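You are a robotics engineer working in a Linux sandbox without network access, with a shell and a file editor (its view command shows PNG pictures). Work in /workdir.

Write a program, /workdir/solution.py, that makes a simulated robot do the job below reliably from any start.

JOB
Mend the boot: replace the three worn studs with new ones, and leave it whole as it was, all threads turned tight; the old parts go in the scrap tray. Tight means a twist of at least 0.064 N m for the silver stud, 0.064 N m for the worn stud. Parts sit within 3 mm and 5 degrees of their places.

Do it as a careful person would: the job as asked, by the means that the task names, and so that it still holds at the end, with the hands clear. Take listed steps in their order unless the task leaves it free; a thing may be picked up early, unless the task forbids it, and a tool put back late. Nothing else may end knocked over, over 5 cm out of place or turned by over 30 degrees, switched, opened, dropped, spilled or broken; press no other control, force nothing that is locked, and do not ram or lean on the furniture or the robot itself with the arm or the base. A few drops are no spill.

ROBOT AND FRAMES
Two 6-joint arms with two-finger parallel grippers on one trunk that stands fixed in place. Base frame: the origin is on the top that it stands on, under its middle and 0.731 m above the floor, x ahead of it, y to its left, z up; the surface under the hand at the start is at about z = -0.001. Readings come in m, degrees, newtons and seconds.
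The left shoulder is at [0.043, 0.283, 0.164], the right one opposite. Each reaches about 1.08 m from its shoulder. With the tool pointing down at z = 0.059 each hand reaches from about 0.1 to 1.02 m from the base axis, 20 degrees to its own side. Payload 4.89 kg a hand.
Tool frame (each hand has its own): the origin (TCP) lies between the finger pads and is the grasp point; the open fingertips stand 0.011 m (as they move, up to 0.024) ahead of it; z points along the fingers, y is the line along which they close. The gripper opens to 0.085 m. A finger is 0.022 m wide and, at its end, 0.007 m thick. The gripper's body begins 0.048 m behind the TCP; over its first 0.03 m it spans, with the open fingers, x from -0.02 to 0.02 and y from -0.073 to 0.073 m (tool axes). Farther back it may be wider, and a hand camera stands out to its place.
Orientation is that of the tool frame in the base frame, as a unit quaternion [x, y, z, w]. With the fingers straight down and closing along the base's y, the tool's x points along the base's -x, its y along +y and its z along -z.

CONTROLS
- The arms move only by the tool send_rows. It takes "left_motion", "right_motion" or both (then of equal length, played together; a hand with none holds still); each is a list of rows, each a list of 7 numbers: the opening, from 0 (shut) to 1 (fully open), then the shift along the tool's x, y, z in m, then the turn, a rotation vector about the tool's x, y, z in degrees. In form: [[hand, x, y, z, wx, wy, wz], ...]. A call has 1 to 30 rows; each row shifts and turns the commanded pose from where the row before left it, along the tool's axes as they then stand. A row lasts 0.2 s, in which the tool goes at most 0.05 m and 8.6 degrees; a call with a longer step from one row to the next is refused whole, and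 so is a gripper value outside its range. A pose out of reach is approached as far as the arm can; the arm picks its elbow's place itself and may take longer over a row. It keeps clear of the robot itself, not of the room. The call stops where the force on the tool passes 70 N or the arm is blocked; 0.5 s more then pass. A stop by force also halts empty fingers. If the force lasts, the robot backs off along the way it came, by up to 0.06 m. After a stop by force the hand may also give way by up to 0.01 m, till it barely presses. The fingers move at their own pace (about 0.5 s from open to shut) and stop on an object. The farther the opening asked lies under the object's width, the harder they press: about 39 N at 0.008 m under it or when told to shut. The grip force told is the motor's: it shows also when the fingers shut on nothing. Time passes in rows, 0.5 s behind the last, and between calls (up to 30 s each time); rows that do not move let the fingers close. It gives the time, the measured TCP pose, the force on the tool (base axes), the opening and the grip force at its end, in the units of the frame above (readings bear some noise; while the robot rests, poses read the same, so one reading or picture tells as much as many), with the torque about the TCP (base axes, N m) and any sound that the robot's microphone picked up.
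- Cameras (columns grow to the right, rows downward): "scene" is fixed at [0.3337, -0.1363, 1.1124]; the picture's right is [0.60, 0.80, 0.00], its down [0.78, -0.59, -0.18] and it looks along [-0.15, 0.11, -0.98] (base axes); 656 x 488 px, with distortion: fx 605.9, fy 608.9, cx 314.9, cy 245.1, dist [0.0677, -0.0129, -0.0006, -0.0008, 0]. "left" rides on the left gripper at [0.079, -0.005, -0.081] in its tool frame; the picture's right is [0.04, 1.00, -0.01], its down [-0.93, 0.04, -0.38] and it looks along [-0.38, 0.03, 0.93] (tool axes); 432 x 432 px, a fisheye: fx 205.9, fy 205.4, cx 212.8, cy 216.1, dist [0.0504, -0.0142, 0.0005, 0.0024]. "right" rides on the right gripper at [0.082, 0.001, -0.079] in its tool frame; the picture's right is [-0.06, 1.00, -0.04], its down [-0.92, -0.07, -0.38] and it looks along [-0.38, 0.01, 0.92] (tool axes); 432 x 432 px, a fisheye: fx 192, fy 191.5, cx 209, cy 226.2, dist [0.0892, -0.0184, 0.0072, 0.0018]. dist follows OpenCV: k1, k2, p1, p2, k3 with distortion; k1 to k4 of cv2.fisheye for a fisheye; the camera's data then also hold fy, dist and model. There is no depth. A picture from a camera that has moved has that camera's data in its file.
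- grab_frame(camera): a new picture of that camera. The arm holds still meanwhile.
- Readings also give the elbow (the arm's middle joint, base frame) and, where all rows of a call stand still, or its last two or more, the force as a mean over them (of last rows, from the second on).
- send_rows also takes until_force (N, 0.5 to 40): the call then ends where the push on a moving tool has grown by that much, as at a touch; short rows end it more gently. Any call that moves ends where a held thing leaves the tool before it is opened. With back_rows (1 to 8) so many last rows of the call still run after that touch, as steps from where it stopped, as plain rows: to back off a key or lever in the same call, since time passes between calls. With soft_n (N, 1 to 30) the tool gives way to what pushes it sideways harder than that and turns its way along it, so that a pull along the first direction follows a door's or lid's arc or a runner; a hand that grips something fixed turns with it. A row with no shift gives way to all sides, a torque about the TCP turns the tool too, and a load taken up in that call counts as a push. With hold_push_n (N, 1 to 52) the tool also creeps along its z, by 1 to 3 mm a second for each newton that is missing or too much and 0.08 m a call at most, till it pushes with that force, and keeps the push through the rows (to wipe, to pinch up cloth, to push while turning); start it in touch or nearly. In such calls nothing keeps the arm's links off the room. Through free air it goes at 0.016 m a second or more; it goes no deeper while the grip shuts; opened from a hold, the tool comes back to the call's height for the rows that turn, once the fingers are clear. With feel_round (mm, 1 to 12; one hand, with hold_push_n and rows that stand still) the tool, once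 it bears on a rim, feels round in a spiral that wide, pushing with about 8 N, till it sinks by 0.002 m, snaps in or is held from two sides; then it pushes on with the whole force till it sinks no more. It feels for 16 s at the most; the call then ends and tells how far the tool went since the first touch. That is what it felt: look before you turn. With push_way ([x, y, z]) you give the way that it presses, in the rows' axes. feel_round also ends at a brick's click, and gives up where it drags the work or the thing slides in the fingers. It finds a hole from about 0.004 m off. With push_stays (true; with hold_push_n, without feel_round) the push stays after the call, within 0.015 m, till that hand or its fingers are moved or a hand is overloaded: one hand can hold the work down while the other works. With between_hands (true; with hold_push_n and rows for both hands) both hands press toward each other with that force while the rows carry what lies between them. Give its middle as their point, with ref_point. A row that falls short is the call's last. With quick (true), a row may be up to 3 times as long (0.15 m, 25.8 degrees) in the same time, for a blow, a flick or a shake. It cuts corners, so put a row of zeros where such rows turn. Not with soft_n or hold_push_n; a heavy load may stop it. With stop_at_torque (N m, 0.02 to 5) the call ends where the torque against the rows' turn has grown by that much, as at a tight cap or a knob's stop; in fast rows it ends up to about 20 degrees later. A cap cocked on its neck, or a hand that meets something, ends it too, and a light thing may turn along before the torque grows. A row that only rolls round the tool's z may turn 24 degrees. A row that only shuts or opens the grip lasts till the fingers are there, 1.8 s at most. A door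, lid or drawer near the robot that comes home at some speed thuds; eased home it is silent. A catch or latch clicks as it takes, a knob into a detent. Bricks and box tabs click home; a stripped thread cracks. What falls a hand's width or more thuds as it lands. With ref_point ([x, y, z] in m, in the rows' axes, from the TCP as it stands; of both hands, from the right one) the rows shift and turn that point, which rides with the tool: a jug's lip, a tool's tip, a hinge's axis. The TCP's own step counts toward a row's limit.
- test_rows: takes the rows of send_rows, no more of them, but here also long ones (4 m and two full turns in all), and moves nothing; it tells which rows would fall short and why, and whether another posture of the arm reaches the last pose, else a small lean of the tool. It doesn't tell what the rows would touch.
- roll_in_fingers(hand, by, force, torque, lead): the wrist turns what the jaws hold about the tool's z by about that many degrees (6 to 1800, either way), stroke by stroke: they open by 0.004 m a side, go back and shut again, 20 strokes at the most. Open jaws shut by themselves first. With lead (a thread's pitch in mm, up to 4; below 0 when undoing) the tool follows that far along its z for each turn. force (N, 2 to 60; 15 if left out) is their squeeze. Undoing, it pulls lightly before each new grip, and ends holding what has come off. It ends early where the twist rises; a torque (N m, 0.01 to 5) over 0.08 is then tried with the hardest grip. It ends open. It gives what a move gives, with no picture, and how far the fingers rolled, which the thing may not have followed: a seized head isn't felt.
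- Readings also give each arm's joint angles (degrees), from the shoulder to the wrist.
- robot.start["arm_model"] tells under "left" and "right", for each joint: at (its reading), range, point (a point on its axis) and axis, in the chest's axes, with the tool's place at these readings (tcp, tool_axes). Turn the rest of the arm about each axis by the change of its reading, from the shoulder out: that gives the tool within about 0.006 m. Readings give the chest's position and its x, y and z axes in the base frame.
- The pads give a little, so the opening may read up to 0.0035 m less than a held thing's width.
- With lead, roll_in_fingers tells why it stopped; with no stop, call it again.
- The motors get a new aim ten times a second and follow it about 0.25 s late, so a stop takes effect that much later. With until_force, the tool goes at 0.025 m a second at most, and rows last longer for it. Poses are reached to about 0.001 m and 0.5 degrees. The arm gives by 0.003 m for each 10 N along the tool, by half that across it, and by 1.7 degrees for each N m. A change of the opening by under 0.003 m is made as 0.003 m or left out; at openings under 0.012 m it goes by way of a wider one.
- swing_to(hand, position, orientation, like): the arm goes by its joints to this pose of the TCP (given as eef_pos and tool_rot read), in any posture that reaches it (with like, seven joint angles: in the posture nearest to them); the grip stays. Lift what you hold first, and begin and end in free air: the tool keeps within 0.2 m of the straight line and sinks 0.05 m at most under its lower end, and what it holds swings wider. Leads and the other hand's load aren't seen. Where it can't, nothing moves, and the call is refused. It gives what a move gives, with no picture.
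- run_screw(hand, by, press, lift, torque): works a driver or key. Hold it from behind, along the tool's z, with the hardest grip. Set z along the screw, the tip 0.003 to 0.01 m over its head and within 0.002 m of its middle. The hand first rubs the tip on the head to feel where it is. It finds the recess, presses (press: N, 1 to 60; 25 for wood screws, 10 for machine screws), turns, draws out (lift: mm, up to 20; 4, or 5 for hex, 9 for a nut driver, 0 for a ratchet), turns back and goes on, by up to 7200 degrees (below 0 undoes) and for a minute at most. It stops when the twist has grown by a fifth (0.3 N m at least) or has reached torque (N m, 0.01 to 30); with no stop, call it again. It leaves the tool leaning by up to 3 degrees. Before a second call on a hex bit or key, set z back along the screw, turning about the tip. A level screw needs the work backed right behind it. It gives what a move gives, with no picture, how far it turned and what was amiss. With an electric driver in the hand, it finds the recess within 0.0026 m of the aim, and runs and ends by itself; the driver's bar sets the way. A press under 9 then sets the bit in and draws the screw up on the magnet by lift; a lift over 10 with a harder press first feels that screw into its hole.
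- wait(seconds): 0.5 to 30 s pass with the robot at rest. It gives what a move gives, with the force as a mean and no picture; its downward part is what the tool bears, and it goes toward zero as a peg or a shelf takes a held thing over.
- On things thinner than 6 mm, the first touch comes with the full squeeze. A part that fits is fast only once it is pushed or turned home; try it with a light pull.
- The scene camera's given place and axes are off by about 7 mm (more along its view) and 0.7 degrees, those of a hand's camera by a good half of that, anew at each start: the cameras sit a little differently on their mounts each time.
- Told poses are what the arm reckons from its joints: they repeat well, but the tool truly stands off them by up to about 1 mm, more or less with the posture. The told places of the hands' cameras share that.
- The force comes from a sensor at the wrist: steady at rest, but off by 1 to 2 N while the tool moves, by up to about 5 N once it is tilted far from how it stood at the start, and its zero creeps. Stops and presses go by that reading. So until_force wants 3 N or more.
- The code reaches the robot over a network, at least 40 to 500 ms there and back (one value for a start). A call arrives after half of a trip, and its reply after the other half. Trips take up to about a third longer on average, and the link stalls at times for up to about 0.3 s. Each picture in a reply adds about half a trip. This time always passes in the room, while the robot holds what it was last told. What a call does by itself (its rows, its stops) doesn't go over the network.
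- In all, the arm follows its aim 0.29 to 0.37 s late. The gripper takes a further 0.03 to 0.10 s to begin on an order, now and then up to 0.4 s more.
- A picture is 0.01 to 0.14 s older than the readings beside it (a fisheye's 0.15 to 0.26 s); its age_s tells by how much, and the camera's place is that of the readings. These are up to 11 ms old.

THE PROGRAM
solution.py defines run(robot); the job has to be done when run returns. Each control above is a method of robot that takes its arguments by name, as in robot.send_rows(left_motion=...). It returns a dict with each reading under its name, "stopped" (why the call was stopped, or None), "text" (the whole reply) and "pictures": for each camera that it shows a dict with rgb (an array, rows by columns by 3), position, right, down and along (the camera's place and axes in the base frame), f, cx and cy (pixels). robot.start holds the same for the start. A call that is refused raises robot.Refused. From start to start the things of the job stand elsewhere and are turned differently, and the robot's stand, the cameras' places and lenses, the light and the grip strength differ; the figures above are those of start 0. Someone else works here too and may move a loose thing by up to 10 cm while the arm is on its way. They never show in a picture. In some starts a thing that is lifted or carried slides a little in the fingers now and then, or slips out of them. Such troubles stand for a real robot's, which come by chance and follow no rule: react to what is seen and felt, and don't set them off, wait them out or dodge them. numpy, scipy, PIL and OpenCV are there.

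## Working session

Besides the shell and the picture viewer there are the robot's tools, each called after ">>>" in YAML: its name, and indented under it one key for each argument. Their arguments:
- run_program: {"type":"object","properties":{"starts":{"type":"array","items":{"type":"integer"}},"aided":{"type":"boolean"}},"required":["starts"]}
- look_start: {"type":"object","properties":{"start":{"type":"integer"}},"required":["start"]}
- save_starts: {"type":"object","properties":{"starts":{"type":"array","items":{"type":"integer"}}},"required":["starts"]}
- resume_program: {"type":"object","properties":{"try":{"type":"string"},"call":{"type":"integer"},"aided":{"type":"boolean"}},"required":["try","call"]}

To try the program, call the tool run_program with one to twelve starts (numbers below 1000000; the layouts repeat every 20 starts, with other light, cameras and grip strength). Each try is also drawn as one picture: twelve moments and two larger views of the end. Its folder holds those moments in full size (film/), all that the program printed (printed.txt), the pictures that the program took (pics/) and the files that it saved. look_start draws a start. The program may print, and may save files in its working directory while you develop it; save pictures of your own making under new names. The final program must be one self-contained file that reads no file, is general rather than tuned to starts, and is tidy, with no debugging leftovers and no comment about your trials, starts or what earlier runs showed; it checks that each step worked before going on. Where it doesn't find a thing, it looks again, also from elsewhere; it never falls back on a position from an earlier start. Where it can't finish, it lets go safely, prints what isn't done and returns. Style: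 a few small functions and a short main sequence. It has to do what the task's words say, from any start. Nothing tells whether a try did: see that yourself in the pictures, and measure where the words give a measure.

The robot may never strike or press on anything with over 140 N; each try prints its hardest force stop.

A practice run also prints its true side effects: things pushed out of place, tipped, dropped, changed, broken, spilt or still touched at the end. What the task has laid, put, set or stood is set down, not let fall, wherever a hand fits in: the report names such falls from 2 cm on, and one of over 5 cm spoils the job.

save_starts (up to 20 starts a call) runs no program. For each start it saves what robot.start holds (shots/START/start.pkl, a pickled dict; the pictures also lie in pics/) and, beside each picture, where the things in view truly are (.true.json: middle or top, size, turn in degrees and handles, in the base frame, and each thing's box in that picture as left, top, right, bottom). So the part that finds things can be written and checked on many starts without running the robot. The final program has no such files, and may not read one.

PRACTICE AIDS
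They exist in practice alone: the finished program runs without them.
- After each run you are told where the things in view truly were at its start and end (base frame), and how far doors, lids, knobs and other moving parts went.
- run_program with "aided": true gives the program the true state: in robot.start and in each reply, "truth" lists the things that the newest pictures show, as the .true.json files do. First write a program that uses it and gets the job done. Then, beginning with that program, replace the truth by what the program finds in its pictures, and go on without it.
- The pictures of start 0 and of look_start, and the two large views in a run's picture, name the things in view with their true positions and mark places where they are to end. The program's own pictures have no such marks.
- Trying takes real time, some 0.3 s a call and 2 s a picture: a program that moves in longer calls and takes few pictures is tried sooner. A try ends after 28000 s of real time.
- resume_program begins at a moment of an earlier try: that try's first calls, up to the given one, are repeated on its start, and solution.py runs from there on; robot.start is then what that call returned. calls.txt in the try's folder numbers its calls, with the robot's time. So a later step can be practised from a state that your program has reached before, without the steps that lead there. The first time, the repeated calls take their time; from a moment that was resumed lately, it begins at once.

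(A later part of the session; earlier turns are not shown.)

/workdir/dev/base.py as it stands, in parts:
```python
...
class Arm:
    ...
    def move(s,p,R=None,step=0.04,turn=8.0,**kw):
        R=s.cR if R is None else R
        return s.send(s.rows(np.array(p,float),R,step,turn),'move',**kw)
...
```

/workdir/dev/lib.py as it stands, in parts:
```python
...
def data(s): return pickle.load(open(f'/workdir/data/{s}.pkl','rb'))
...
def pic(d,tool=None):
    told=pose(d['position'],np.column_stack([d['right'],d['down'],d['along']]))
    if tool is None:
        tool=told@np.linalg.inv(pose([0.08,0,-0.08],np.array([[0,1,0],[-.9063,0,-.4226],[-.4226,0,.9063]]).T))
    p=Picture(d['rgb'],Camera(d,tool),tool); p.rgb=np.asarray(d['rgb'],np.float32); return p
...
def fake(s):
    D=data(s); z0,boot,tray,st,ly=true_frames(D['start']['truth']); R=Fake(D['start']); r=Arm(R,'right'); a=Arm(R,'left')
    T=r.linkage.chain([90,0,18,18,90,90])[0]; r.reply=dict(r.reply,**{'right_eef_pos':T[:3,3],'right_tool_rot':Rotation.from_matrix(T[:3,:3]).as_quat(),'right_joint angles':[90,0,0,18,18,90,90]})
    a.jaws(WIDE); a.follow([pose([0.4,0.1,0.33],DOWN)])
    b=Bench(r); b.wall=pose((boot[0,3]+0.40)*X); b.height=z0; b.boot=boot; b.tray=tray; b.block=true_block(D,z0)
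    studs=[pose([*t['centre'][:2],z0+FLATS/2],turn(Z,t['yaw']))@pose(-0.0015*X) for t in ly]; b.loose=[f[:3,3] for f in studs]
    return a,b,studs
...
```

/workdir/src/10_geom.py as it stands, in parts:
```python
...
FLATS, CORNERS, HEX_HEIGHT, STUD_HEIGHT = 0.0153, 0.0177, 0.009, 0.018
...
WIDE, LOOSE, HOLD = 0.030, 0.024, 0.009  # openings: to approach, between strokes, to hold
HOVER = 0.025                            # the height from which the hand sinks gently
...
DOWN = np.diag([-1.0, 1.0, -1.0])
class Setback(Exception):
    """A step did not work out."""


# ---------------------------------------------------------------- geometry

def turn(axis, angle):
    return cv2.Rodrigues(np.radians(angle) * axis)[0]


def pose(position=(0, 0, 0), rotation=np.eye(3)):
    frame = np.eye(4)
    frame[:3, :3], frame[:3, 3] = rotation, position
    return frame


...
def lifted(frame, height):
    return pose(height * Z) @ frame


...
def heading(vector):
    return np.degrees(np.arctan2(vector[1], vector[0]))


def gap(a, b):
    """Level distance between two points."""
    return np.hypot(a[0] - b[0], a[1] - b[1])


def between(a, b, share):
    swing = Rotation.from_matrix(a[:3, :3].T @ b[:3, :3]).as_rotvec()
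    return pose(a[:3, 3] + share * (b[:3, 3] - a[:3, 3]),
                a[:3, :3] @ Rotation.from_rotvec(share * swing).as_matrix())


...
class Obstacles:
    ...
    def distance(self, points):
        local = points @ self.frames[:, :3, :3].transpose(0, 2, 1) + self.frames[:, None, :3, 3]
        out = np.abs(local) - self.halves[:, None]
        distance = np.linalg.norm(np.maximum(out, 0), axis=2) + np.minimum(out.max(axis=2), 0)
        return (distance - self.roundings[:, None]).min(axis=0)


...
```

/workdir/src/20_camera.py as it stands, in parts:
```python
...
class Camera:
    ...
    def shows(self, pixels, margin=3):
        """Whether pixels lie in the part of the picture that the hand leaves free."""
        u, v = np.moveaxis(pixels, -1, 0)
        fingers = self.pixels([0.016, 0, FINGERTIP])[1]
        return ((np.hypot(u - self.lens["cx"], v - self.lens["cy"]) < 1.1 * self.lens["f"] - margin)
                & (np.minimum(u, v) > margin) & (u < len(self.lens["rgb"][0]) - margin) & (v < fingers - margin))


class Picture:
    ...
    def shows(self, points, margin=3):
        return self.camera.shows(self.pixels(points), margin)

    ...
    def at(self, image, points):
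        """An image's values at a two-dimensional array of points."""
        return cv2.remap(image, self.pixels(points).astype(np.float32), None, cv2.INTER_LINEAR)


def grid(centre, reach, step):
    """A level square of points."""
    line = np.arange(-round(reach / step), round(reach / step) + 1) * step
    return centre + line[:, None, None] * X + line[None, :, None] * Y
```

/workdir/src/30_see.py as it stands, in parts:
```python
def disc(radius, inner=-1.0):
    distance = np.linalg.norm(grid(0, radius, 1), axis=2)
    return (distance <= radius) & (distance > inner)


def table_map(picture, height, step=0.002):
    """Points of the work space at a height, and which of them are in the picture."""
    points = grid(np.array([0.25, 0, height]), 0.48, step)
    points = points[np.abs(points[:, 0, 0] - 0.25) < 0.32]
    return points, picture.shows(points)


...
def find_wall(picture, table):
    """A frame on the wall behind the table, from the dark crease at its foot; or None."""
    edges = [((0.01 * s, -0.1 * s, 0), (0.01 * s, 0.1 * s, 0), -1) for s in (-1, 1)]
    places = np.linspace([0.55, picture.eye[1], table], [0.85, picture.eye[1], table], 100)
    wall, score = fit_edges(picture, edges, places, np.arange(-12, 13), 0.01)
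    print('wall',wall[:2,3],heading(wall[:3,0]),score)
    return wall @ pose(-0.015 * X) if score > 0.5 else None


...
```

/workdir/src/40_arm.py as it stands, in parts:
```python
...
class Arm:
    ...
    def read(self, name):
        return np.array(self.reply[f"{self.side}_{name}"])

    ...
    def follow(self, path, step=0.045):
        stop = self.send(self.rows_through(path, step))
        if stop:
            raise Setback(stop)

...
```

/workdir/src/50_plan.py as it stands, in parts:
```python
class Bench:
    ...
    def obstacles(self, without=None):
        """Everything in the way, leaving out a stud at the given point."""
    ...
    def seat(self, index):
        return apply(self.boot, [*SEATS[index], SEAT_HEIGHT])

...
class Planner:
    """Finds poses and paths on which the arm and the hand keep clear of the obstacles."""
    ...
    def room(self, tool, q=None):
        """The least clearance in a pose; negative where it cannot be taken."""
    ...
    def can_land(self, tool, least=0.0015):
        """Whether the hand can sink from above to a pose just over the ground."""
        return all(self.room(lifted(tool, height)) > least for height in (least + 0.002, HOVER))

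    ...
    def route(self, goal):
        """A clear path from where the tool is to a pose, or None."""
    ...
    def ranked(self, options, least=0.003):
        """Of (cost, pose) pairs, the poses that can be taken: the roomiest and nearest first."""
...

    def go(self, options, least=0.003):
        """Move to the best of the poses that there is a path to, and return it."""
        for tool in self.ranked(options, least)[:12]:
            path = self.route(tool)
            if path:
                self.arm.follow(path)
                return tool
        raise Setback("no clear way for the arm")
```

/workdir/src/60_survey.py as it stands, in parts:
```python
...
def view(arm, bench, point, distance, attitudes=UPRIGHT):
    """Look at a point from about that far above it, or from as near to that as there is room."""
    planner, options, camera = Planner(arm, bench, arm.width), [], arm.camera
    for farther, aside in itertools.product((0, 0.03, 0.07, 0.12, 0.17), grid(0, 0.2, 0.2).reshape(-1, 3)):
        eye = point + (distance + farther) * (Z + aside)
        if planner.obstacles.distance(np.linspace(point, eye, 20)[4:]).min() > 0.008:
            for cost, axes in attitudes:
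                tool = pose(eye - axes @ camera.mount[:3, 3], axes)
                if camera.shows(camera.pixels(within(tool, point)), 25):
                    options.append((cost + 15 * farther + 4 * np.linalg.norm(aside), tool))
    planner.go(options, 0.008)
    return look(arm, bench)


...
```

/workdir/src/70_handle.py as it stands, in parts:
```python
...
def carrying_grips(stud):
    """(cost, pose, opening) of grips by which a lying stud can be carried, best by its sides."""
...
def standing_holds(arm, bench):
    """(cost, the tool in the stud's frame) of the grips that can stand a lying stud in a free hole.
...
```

View /workdir/tmp/a.png

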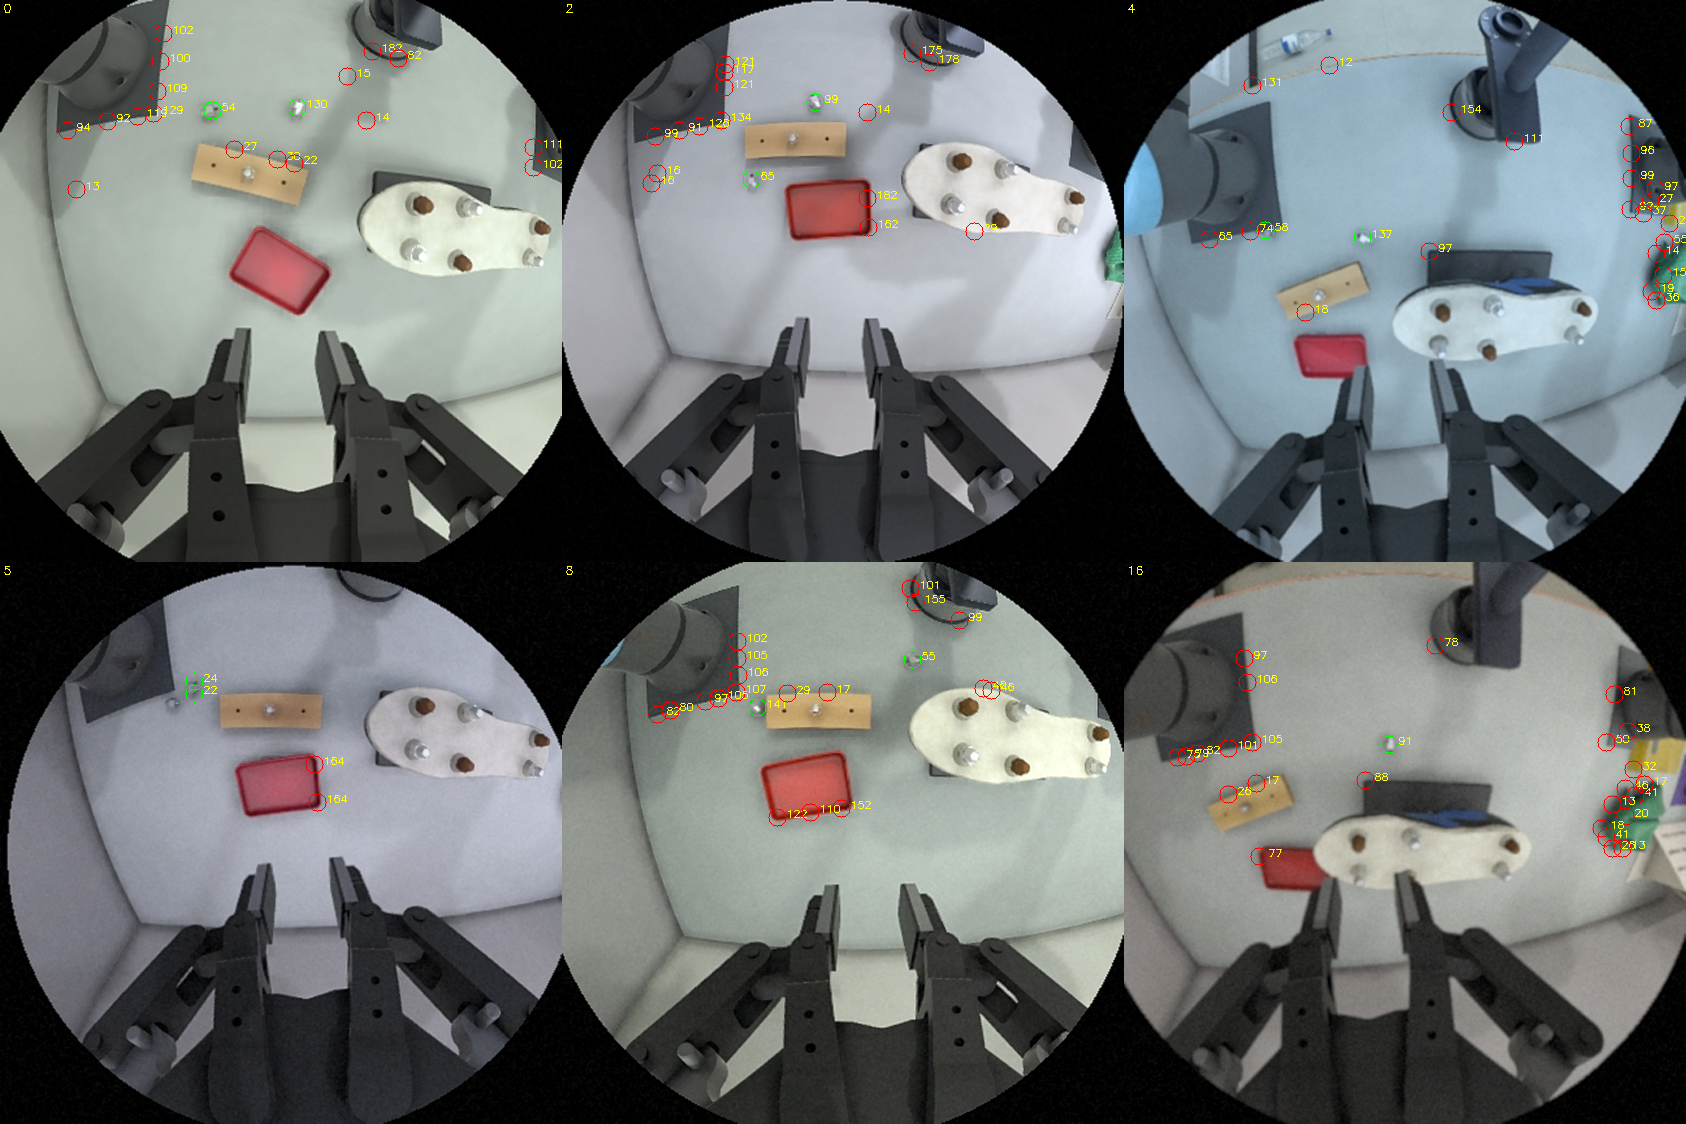

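```bash
cd /workdir && cat > tmp/kn.py <<'E'
def specks(image, length):
    """How far an image rises above all straight strokes of that length that fit under it."""
    offsets = grid(0, length // 2, 1)
    strokes = [(np.abs(offsets @ turn(Z, yaw) @ X) <= 0.5) & disc(length // 2) for yaw in range(0, 180, 15)]
    return image - np.max([cv2.morphologyEx(image, cv2.MORPH_OPEN, np.uint8(s)) for s in strokes], axis=0)
L=int(os.environ.get('L',15)); W=float(os.environ.get('W',0.5)); S=float(os.environ.get('S',2)); G=float(os.environ.get('G',0.8))
def find_knobs(picture, height):
    points, seen = table_map(picture, height)
    light = cv2.GaussianBlur(picture.at(picture.light, points), (0, 0), G)
    score = seen*cv2.GaussianBlur(specks(light,L)+W*specks(-light,L),(0,0),S)
    score-=np.median(score[seen])
    found = (score == ndimage.maximum_filter(score, 15)) & (score > 0.012)
    return sorted(zip(score[found], points[found]), key=lambda pair: -pair[0])
E
cat > tmp/k.py <<'E'
exec(open('dev/lib.py').read()); exec(open('tmp/kn.py').read())
import time
tot=[];fl=[]
for s in range(20):
    D=data(s); a,b,studs=fake(s); b.loose=[]; O=b.obstacles()
    out=[]
    for tag,d,tool,T in D['pics']:
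        if tag!='over': continue
        p=pic(d,tool); t=time.time(); K=find_knobs(p,b.height+0.01); dt=time.time()-t
        clear=lambda q:O.distance(np.linspace(q+0.005*Z,p.eye,60)).min()>0.003
        K=[(sc,q) for sc,q in K if clear(q) and q[1]<0.2]
        r=[]
        for F in studs:
            vis=p.shows(F[:3,3]) and clear(F[:3,3])
            m=[(i,sc) for i,(sc,q) in enumerate(K) if gap(q,F[:3,3])<0.016]
            r.append('-' if not vis else ('%d:%.0f'%(m[0][0],m[0][1]*1000) if m else 'X'))
            if vis: tot.append(m[0] if m else (20,0))
        f=[sc for sc,q in K if all(gap(q,F[:3,3])>0.025 for F in studs)]; fl+=f
        out.append(' '.join(r)+' f%d/%.0f'%(len(f),1000*max(f+[0])))
    if len(sys.argv)>1: print(s,' | '.join(out),'%.2f'%dt)
tot=np.array(tot); print(L,W,S,G,'mean rank',tot[:,0].mean().round(2),'pct',np.percentile(tot[:,1],[5,10,25,50]),'false over p10',(np.array(fl)>np.percentile(tot[:,1],10)).sum())
E
python3 tmp/k.py v; for e in "W=0" "W=1" "L=11" "L=19" "S=1" "S=3"; do env $e python3 tmp/k.py; done
```

```text
0 1:61 0:213 f6/47 | 1:99 0:265 f3/42 | X 0:171 f3/55 | - 0:73 f0/0 0.03
1 0:131 2:48 f6/84 | 0:150 1:70 f3/27 | 0:132 1:97 f7/43 | - - f0/0 0.03
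2 1:127 2:105 f6/148 | 0:175 1:135 f5/32 | X 0:168 f6/60 | 0:156 - f1/27 0.02
3 0:240 1:156 f11/63 | 1:250 0:283 f6/33 | - X f7/49 | 0:148 - f2/18 0.02
4 X 0:239 f5/159 | 1:164 0:166 f8/29 | 1:25 - f4/45 | - - f0/0 0.02
5 2:57 3:49 f6/123 | 1:48 0:85 f5/41 | 1:40 - f3/28 | - - f7/32 0.03
6 0:185 1:129 f6/27 | - 0:192 f3/24 | - 0:205 f7/33 | 0:163 - f2/25 0.02
7 1:71 0:93 f5/30 | 0:96 1:54 f1/21 | - 2:28 f3/44 | 0:97 1:78 f4/28 0.02
8 5:52 0:190 f13/111 | 1:93 0:214 f9/24 | - 0:182 f17/45 | 0:143 - f2/45 0.02
9 0:158 1:81 f3/27 | 1:181 0:184 f1/16 | - 0:117 f4/34 | - - f6/90 0.02
10 1:241 0:335 f2/44 | 0:297 1:223 f1/13 | - - f10/27 | 1:103 0:263 f0/0 0.02
11 0:190 2:54 f6/55 | 0:285 1:75 f5/38 | 0:135 - f5/27 | 0:258 - f0/0 0.02
12 1:96 0:168 f3/47 | 0:134 1:131 f3/23 | X 1:47 f7/49 | 0:114 - f0/0 0.02
13 X 0:159 f3/30 | - 0:165 f2/34 | - 0:132 f8/38 | 0:149 - f2/32 0.03
14 1:63 0:81 f6/49 | - - f5/22 | 0:210 - f4/62 | - 0:83 f2/64 0.02
15 0:214 1:91 f9/43 | 0:223 1:79 f10/73 | 0:158 X f4/37 | - - f4/42 0.02
16 - 0:143 f7/105 | - 0:142 f3/27 | 0:151 - f7/34 | - 0:76 f0/0 0.02
17 0:162 1:140 f4/39 | 0:184 1:165 f5/38 | 0:187 - f4/28 | - 0:114 f3/86 0.02
18 0:133 1:115 f6/56 | 1:119 - f5/24 | 0:158 - f2/34 | - 0:139 f3/32 0.02
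19 3:75 0:139 f6/79 | 1:105 0:127 f5/19 | 0:132 1:101 f5/58 | - - f2/36 0.02
15 0.5 2.0 0.8 mean rank 1.72 pct [0.     0.0481 0.0808 0.1329] false over p10 32
15 0.0 2.0 0.8 mean rank 1.96 pct [0.     0.0175 0.0503 0.1288] false over p10 57
15 1.0 2.0 0.8 mean rank 3.09 pct [0.     0.     0.1076 0.1567] false over p10 558
11 0.5 2.0 0.8 mean rank 0.94 pct [0.0293 0.039  0.0608 0.1179] false over p10 10
19 0.5 2.0 0.8 mean rank 1.91 pct [0.     0.0553 0.1033 0.1425] false over p10 46
15 0.5 1.0 0.8 mean rank 1.64 pct [0.0085 0.0869 0.1316 0.2359] false over p10 27
15 0.5 3.0 0.8 mean rank 1.89 pct [0.     0.0344 0.0568 0.0842] false over p10 25
```

```bash
cd /workdir && sed -i 's/maximum_filter(score, 15)/maximum_filter(score, 11)/' tmp/kn.py; for e in "L=11 S=1.5" "L=13 S=1.5" "L=11 S=2 W=0.7" "L=11 S=2 W=0.35" "L=9 S=2" ; do env $e python3 tmp/k.py; done; L=11 python3 tmp/k.py v; ls runs/0{03,04,05,06,07,08,09,10,11}_start0/pics | head -120 | tr '\n' ' '
```

```text
11 0.5 1.5 0.8 mean rank 0.77 pct [0.0424 0.0543 0.0853 0.1563] false over p10 9
13 0.5 1.5 0.8 mean rank 1.18 pct [0.0324 0.0595 0.0937 0.1765] false over p10 16
11 0.7 2.0 0.8 mean rank 1.18 pct [0.0289 0.0443 0.0694 0.1196] false over p10 15
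11 0.35 2.0 0.8 mean rank 0.75 pct [0.0261 0.0313 0.0548 0.1171] false over p10 9
9 0.5 2.0 0.8 mean rank 0.96 pct [0.02   0.0297 0.0401 0.0657] false over p10 5
0 1:57 0:183 f2/23 | 1:76 0:167 f1/21 | 1:47 0:83 f0/0 | - 0:51 f0/0 0.03
1 0:91 1:39 f4/36 | 0:138 1:55 f0/0 | 0:70 1:67 f4/23 | - - f0/0 0.03
2 0:118 1:97 f4/91 | 0:161 1:133 f2/23 | 1:59 0:164 f5/31 | 0:150 - f1/16 0.02
3 0:197 1:144 f6/38 | 1:153 0:217 f3/21 | - 0:44 f3/28 | 0:127 - f0/0 0.02
4 X 0:174 f3/46 | 0:164 1:158 f0/0 | 1:22 - f1/31 | - - f0/0 0.02
5 1:56 3:33 f5/72 | 1:39 0:44 f1/22 | 1:40 - f0/0 | - - f2/24 0.02
6 0:161 1:116 f1/17 | - 0:155 f0/0 | - 0:119 f1/20 | 0:162 - f0/0 0.02
7 1:32 0:69 f2/15 | 0:44 1:40 f0/0 | - 1:18 f1/22 | 0:94 1:36 f0/0 0.03
8 2:32 0:181 f7/108 | 1:89 0:179 f3/15 | - 0:176 f13/24 | 0:133 - f2/16 0.02
9 0:153 1:55 f1/16 | 1:163 0:174 f0/0 | - 1:66 f1/19 | - - f3/54 0.02
10 1:235 0:261 f2/21 | 0:248 1:217 f0/0 | - - f5/23 | 1:86 0:165 f0/0 0.02
11 0:167 1:50 f2/31 | 0:243 1:69 f3/14 | 0:119 - f1/14 | 0:209 - f0/0 0.02
12 1:95 0:166 f1/26 | 0:132 1:120 f1/14 | 0:57 1:43 f3/27 | 0:114 - f0/0 0.02
13 1:24 0:154 f2/17 | - 0:151 f1/23 | - 0:128 f4/22 | 0:142 - f1/17 0.02
14 1:42 0:77 f2/19 | - - f0/0 | 0:202 - f3/31 | - 0:72 f2/22 0.02
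15 0:208 1:52 f2/24 | 0:191 1:43 f1/34 | 0:157 X f4/17 | - - f2/25 0.02
16 - 0:122 f3/50 | - 0:138 f0/0 | 0:146 - f4/22 | - 0:68 f0/0 0.02
17 0:147 1:138 f2/20 | 0:166 1:118 f2/24 | 0:185 - f2/23 | - 0:111 f7/82 0.03
18 0:112 1:112 f2/43 | 0:111 - f0/0 | 0:107 - f2/20 | - 0:135 f2/18 0.02
19 1:68 0:136 f4/53 | 0:85 1:69 f0/0 | 0:120 1:74 f1/26 | - - f0/0 0.02
11 0.5 2.0 0.8 mean rank 0.77 pct [0.0323 0.0396 0.0608 0.1179] false over p10 10
runs/003_start0/pics: 000_left.json 000_left.png 000_right.json 000_right.png 000_scene.json 000_scene.png 002_right.json 002_right.png 004_right.json 004_right.png 007_right.json 007_right.png 009_right.json 009_right.png 012_right.json 012_right.png 015_right.json 015_right.png 018_right.json 018_right.png 022_right.json 022_right.png 024_right.json 024_right.png 026_right.json 026_right.png 030_right.json 030_right.png 033_right.json 033_right.png 034_scene.json 034_scene.png  runs/004_start0/pics: 000_left.json 000_left.png 000_right.json 000_right.png 000_scene.json 000_scene.png 005_right.json 005_right.png 008_right.json 008_right.png 011_right.json 011_right.png 014_right.json 014_right.png 015_scene.json 015_scene.png  runs/005_start0/pics: 000_left.json 000_left.png 000_right.json 000_right.png 000_scene.json 000_scene.png 005_right.json 005_right.png 018_right.json 018_right.png 021_right.json 021_right.png 024_right.json 024_right.png 026_right.json 026_right.png  runs/007_start0/pics: 033_right.json 033_right.png 037_right.json 037_right.png 041_right.json 041_right.png 044_right.json 044_right.png 047_right.json 047_right.png 049_right.json 049_right.png 052_right.json 052_right.png 054_right.json 054_right.png 057_right.json 057_right.png 059_right.json 059_right.png  runs/008_start0/pics: 060_right.json 060_right.png 063_right.json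 063_right.png 065_right.json 065_right.png 087_right.json 087_right.png  runs/009_start0/pics: 092_right.json 092_right.png 096_right.json 096_right.png 100_right.json 100_right.png 105_right.json 105_right.png 109_right.json 109_right.png 113_right.json 113_right.png 118_right.json 118_right.png 122_right.json 122_right.png 126_right.json ls: cannot access 'runs/006_start0/pics': No such file or directory
```

```bash
cd /workdir && python3 - <<'E'
import re
def sub(f,a,b):
    s=open(f).read(); assert a in s,(f,a); open(f,'w').write(s.replace(a,b))
def subfn(f,name,new,indent=''):
    s=open(f).read(); m=re.search(rf'^{indent}def {name}\(.*?(?=^{indent}(?:def |class |@)|^\S|\Z)' if indent else rf'^def {name}\(.*?(?=^(?:def |class |# ---)|\Z)',s,re.S|re.M); assert m,name
    open(f,'w').write(s[:m.start()]+(new.strip('\n')+('\n\n' if indent else '\n\n\n') if new else '')+s[m.end():])
open('dev/ed.py','w').write('''import re,glob
def sub(a,b):
    F=[f for f in glob.glob('/workdir/src/*.py') if a in open(f).read()]; assert len(F)==1,(F,a)
    s=open(F[0]).read(); assert s.count(a)==1,a; open(F[0],'w').write(s.replace(a,b))
def subfn(name,new,indent=''):
    pat=rf'^{indent}def {name}\\(.*?(?=^{indent}(?:def |class |@)|^\\S|\\Z)' if indent else rf'^def {name}\\(.*?(?=^(?:def |class |# ---)|\\Z)'
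    F=[f for f in glob.glob('/workdir/src/*.py') if re.search(pat,open(f).read(),re.S|re.M)]; assert len(F)==1,(F,name)
    s=open(F[0]).read(); m=re.search(pat,s,re.S|re.M); tail=s[m.end():]
    open(F[0],'w').write(s[:m.start()]+(new.strip('\\n')+('\\n\\n' if tail.startswith(' ') else '\\n\\n\\n') if new else '')+tail)
''')
exec(open('dev/ed.py').read())
subfn('find_knobs','''
def specks(image, radius):
    """How far an image rises above all straight strokes of twice that length that fit under it."""
    strokes = [(np.abs(grid(0, radius, 1) @ turn(Z, yaw) @ X) <= 0.5) & disc(radius) for yaw in range(0, 180, 15)]
    return image - np.max([cv2.morphologyEx(image, cv2.MORPH_OPEN, np.uint8(s)) for s in strokes], axis=0)


def find_knobs(picture, table):
    """The points where something as small as a stud stands out from the table, the clearest first."""
    points, seen = table_map(picture, table + FLATS / 2)
    light = cv2.GaussianBlur(picture.at(picture.light, points), (0, 0), 0.8)
    score = seen * cv2.GaussianBlur(specks(light, 5) + specks(-light, 5) / 2, (0, 0), 1.5)
    found = (score == ndimage.maximum_filter(score, 11)) & (score > np.median(score[seen]) + 0.025)
    return points[found][np.argsort(-score[found])]
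''')
sub("    print('wall',wall[:2,3],heading(wall[:3,0]),score)\n","")
subfn('settle','''
    def settle(self, goal):
        """Move exactly to a nearby pose; the arm only follows small corrections as part of a larger move."""
        self.follow([goal], 0.01)
        for _ in range(3):
            if gap(self.tool[:3, 3], goal[:3, 3]) > 0.00025:
                self.follow([lifted(goal, 0.004), between(self.tool, goal, 0.8)])
''','    ')
subfn('go','''
    def go(self, options, least=0.003):
        """Move to the best of the poses that there is a path to; returns it, or None."""
        for tool in self.ranked(options, least)[:12]:
            path = self.route(tool)
            if path:
                self.arm.follow(path)
                return tool
        return None

    def hover(self, options, least=0.0015):
        """Move to just above the best of the poses that the hand can sink to; returns it, or None."""
        over = self.go([(cost + sum(0.3 for more in (2, 4) if not self.can_land(tool, more * least)), lifted(tool, HOVER))
                        for cost, tool in options if self.can_land(tool, least)], least)
        return None if over is None else lifted(over, -HOVER)
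''','    ')
sub("    planner.go(options, 0.008)\n","    need(planner.go(options, 0.008) is not None, \"the camera has no clear way\")\n")
sub('''    """A step did not work out."""
''','''    """A step did not work out."""


def need(condition, complaint):
    if not condition:
        raise Setback(complaint)
''')
E
cat > tmp/f.py <<'E'
exec(open('dev/lib.py').read())
for s in range(20):
    a,b,studs=fake(s); b.filled={1}; out=[]
    for F in studs:
        P=Planner(a,b,LOOSE,F[:3,3]); H=[(c,max([l for l in (0,0.0015,0.003,0.006) if l==0 or P.can_land(F@h,l)])) for c,h in standing_holds(a,b)]
        G=[]
        if not any(l for c,l in H):
            for c,g,o in sorted(carrying_grips(F),key=lambda t:t[0]):
                P=Planner(a,b,o,F[:3,3])
                if P.can_land(g): G.append('%.2f/%.0f/%d'%(c,o*1000,P.can_land(g,0.004)))
                if len(G)>2: break
        out.append((' '.join('%.1f'%(l*1000) for c,l in H),G))
    R=[]
    for i in range(6):
        P=Planner(a,b,LOOSE,b.seat(i)); R.append(sum(P.room(pose(b.seat(i)+0.04*Z,turn(Z,y)@DOWN))>0.006 for y in range(0,360,5))*5)
    print(s,out,R)
E
python3 tmp/f.py
```

```text
0 [('0.0 0.0 0.0', ['0.00/23/1', '0.38/23/1', '0.38/23/1']), ('6.0 6.0 0.0', [])] [np.int64(345), np.int64(350), np.int64(345), np.int64(345), np.int64(345), np.int64(345)]
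1 [('6.0 6.0 0.0', []), ('0.0 0.0 0.0', [])] [np.int64(345), np.int64(345), np.int64(350), np.int64(350), np.int64(345), np.int64(350)]
2 [('6.0 6.0 0.0', []), ('6.0 6.0 6.0', [])] [np.int64(345), np.int64(345), np.int64(345), np.int64(350), np.int64(345), np.int64(345)]
3 [('0.0 0.0 0.0', ['0.88/29/1', '1.50/25/0', '1.50/25/0']), ('6.0 6.0 6.0', [])] [np.int64(345), np.int64(350), np.int64(350), np.int64(350), np.int64(350), np.int64(345)]
4 [('0.0 0.0 0.0', ['2.25/30/1', '2.25/30/1']), ('0.0 0.0 0.0', ['0.00/23/0', '0.38/23/1', '0.50/23/1'])] [np.int64(345), np.int64(345), np.int64(350), np.int64(350), np.int64(345), np.int64(350)]
5 [('0.0 0.0 0.0', ['0.38/23/1', '0.38/23/0', '0.38/23/0']), ('6.0 6.0 0.0', [])] [np.int64(345), np.int64(345), np.int64(345), np.int64(345), np.int64(345), np.int64(350)]
6 [('0.0 0.0 0.0', ['1.88/25/1', '1.88/24/1', '1.88/29/1']), ('0.0 0.0 0.0', ['0.00/23/0', '0.00/23/0', '0.38/23/0'])] [np.int64(350), np.int64(345), np.int64(345), np.int64(345), np.int64(350), np.int64(345)]
7 [('0.0 0.0 0.0', ['1.50/24/0', '1.88/30/1', '1.88/27/1']), ('0.0 3.0 0.0', [])] [np.int64(345), np.int64(345), np.int64(345), np.int64(345), np.int64(345), np.int64(345)]
8 [('0.0 0.0 0.0', ['0.50/29/1', '1.00/29/1', '1.50/30/1']), ('0.0 0.0 0.0', ['0.50/23/0', '1.00/29/0', '1.00/29/0'])] [np.int64(345), np.int64(345), np.int64(345), np.int64(345), np.int64(345), np.int64(345)]
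9 [('0.0 0.0 0.0', ['0.00/23/1', '0.00/23/1', '0.38/23/1']), ('6.0 6.0 0.0', [])] [np.int64(350), np.int64(345), np.int64(345), np.int64(345), np.int64(345), np.int64(345)]
10 [('6.0 6.0 3.0', []), ('0.0 0.0 0.0', ['0.00/23/0', '0.00/23/0', '0.38/23/1'])] [np.int64(350), np.int64(345), np.int64(345), np.int64(350), np.int64(350), np.int64(350)]
11 [('0.0 0.0 0.0', ['1.50/25/0', '1.50/25/0', '1.88/27/0']), ('6.0 6.0 6.0', [])] [np.int64(345), np.int64(350), np.int64(345), np.int64(345), np.int64(345), np.int64(350)]
12 [('0.0 0.0 0.0', ['0.50/23/0', '0.50/23/0', '0.88/29/0']), ('0.0 0.0 0.0', [])] [np.int64(345), np.int64(345), np.int64(345), np.int64(345), np.int64(345), np.int64(345)]
13 [('0.0 1.5 0.0', []), ('0.0 0.0 0.0', ['0.00/23/1', '0.00/23/1', '0.38/23/1'])] [np.int64(350), np.int64(345), np.int64(345), np.int64(345), np.int64(345), np.int64(345)]
14 [('6.0 6.0 6.0', []), ('0.0 0.0 0.0', ['0.38/23/1', '0.88/29/1', '0.88/29/1'])] [np.int64(345), np.int64(345), np.int64(345), np.int64(345), np.int64(345), np.int64(345)]
15 [('0.0 0.0 0.0', ['0.00/23/1', '0.38/23/1', '0.38/23/1']), ('0.0 0.0 0.0', ['0.00/23/1', '0.00/23/1', '0.38/23/1'])] [np.int64(345), np.int64(350), np.int64(345), np.int64(345), np.int64(350), np.int64(345)]
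16 [('0.0 0.0 0.0', ['0.75/23/1', '0.75/23/1', '0.88/29/1']), ('0.0 0.0 0.0', ['0.00/23/1', '0.38/23/1', '0.50/23/1'])] [np.int64(345), np.int64(345), np.int64(345), np.int64(345), np.int64(345), np.int64(345)]
17 [('0.0 6.0 0.0', []), ('6.0 6.0 3.0', [])] [np.int64(345), np.int64(350), np.int64(345), np.int64(345), np.int64(345), np.int64(345)]
18 [('6.0 6.0 0.0', []), ('0.0 0.0 0.0', ['1.50/29/1', '1.50/25/1', '1.88/27/1'])] [np.int64(345), np.int64(345), np.int64(350), np.int64(350), np.int64(345), np.int64(345)]
19 [('6.0 6.0 0.0', []), ('0.0 0.0 0.0', ['0.00/23/1', '0.00/23/1', '0.38/23/1'])] [np.int64(350), np.int64(345), np.int64(345), np.int64(345), np.int64(345), np.int64(345)]
```

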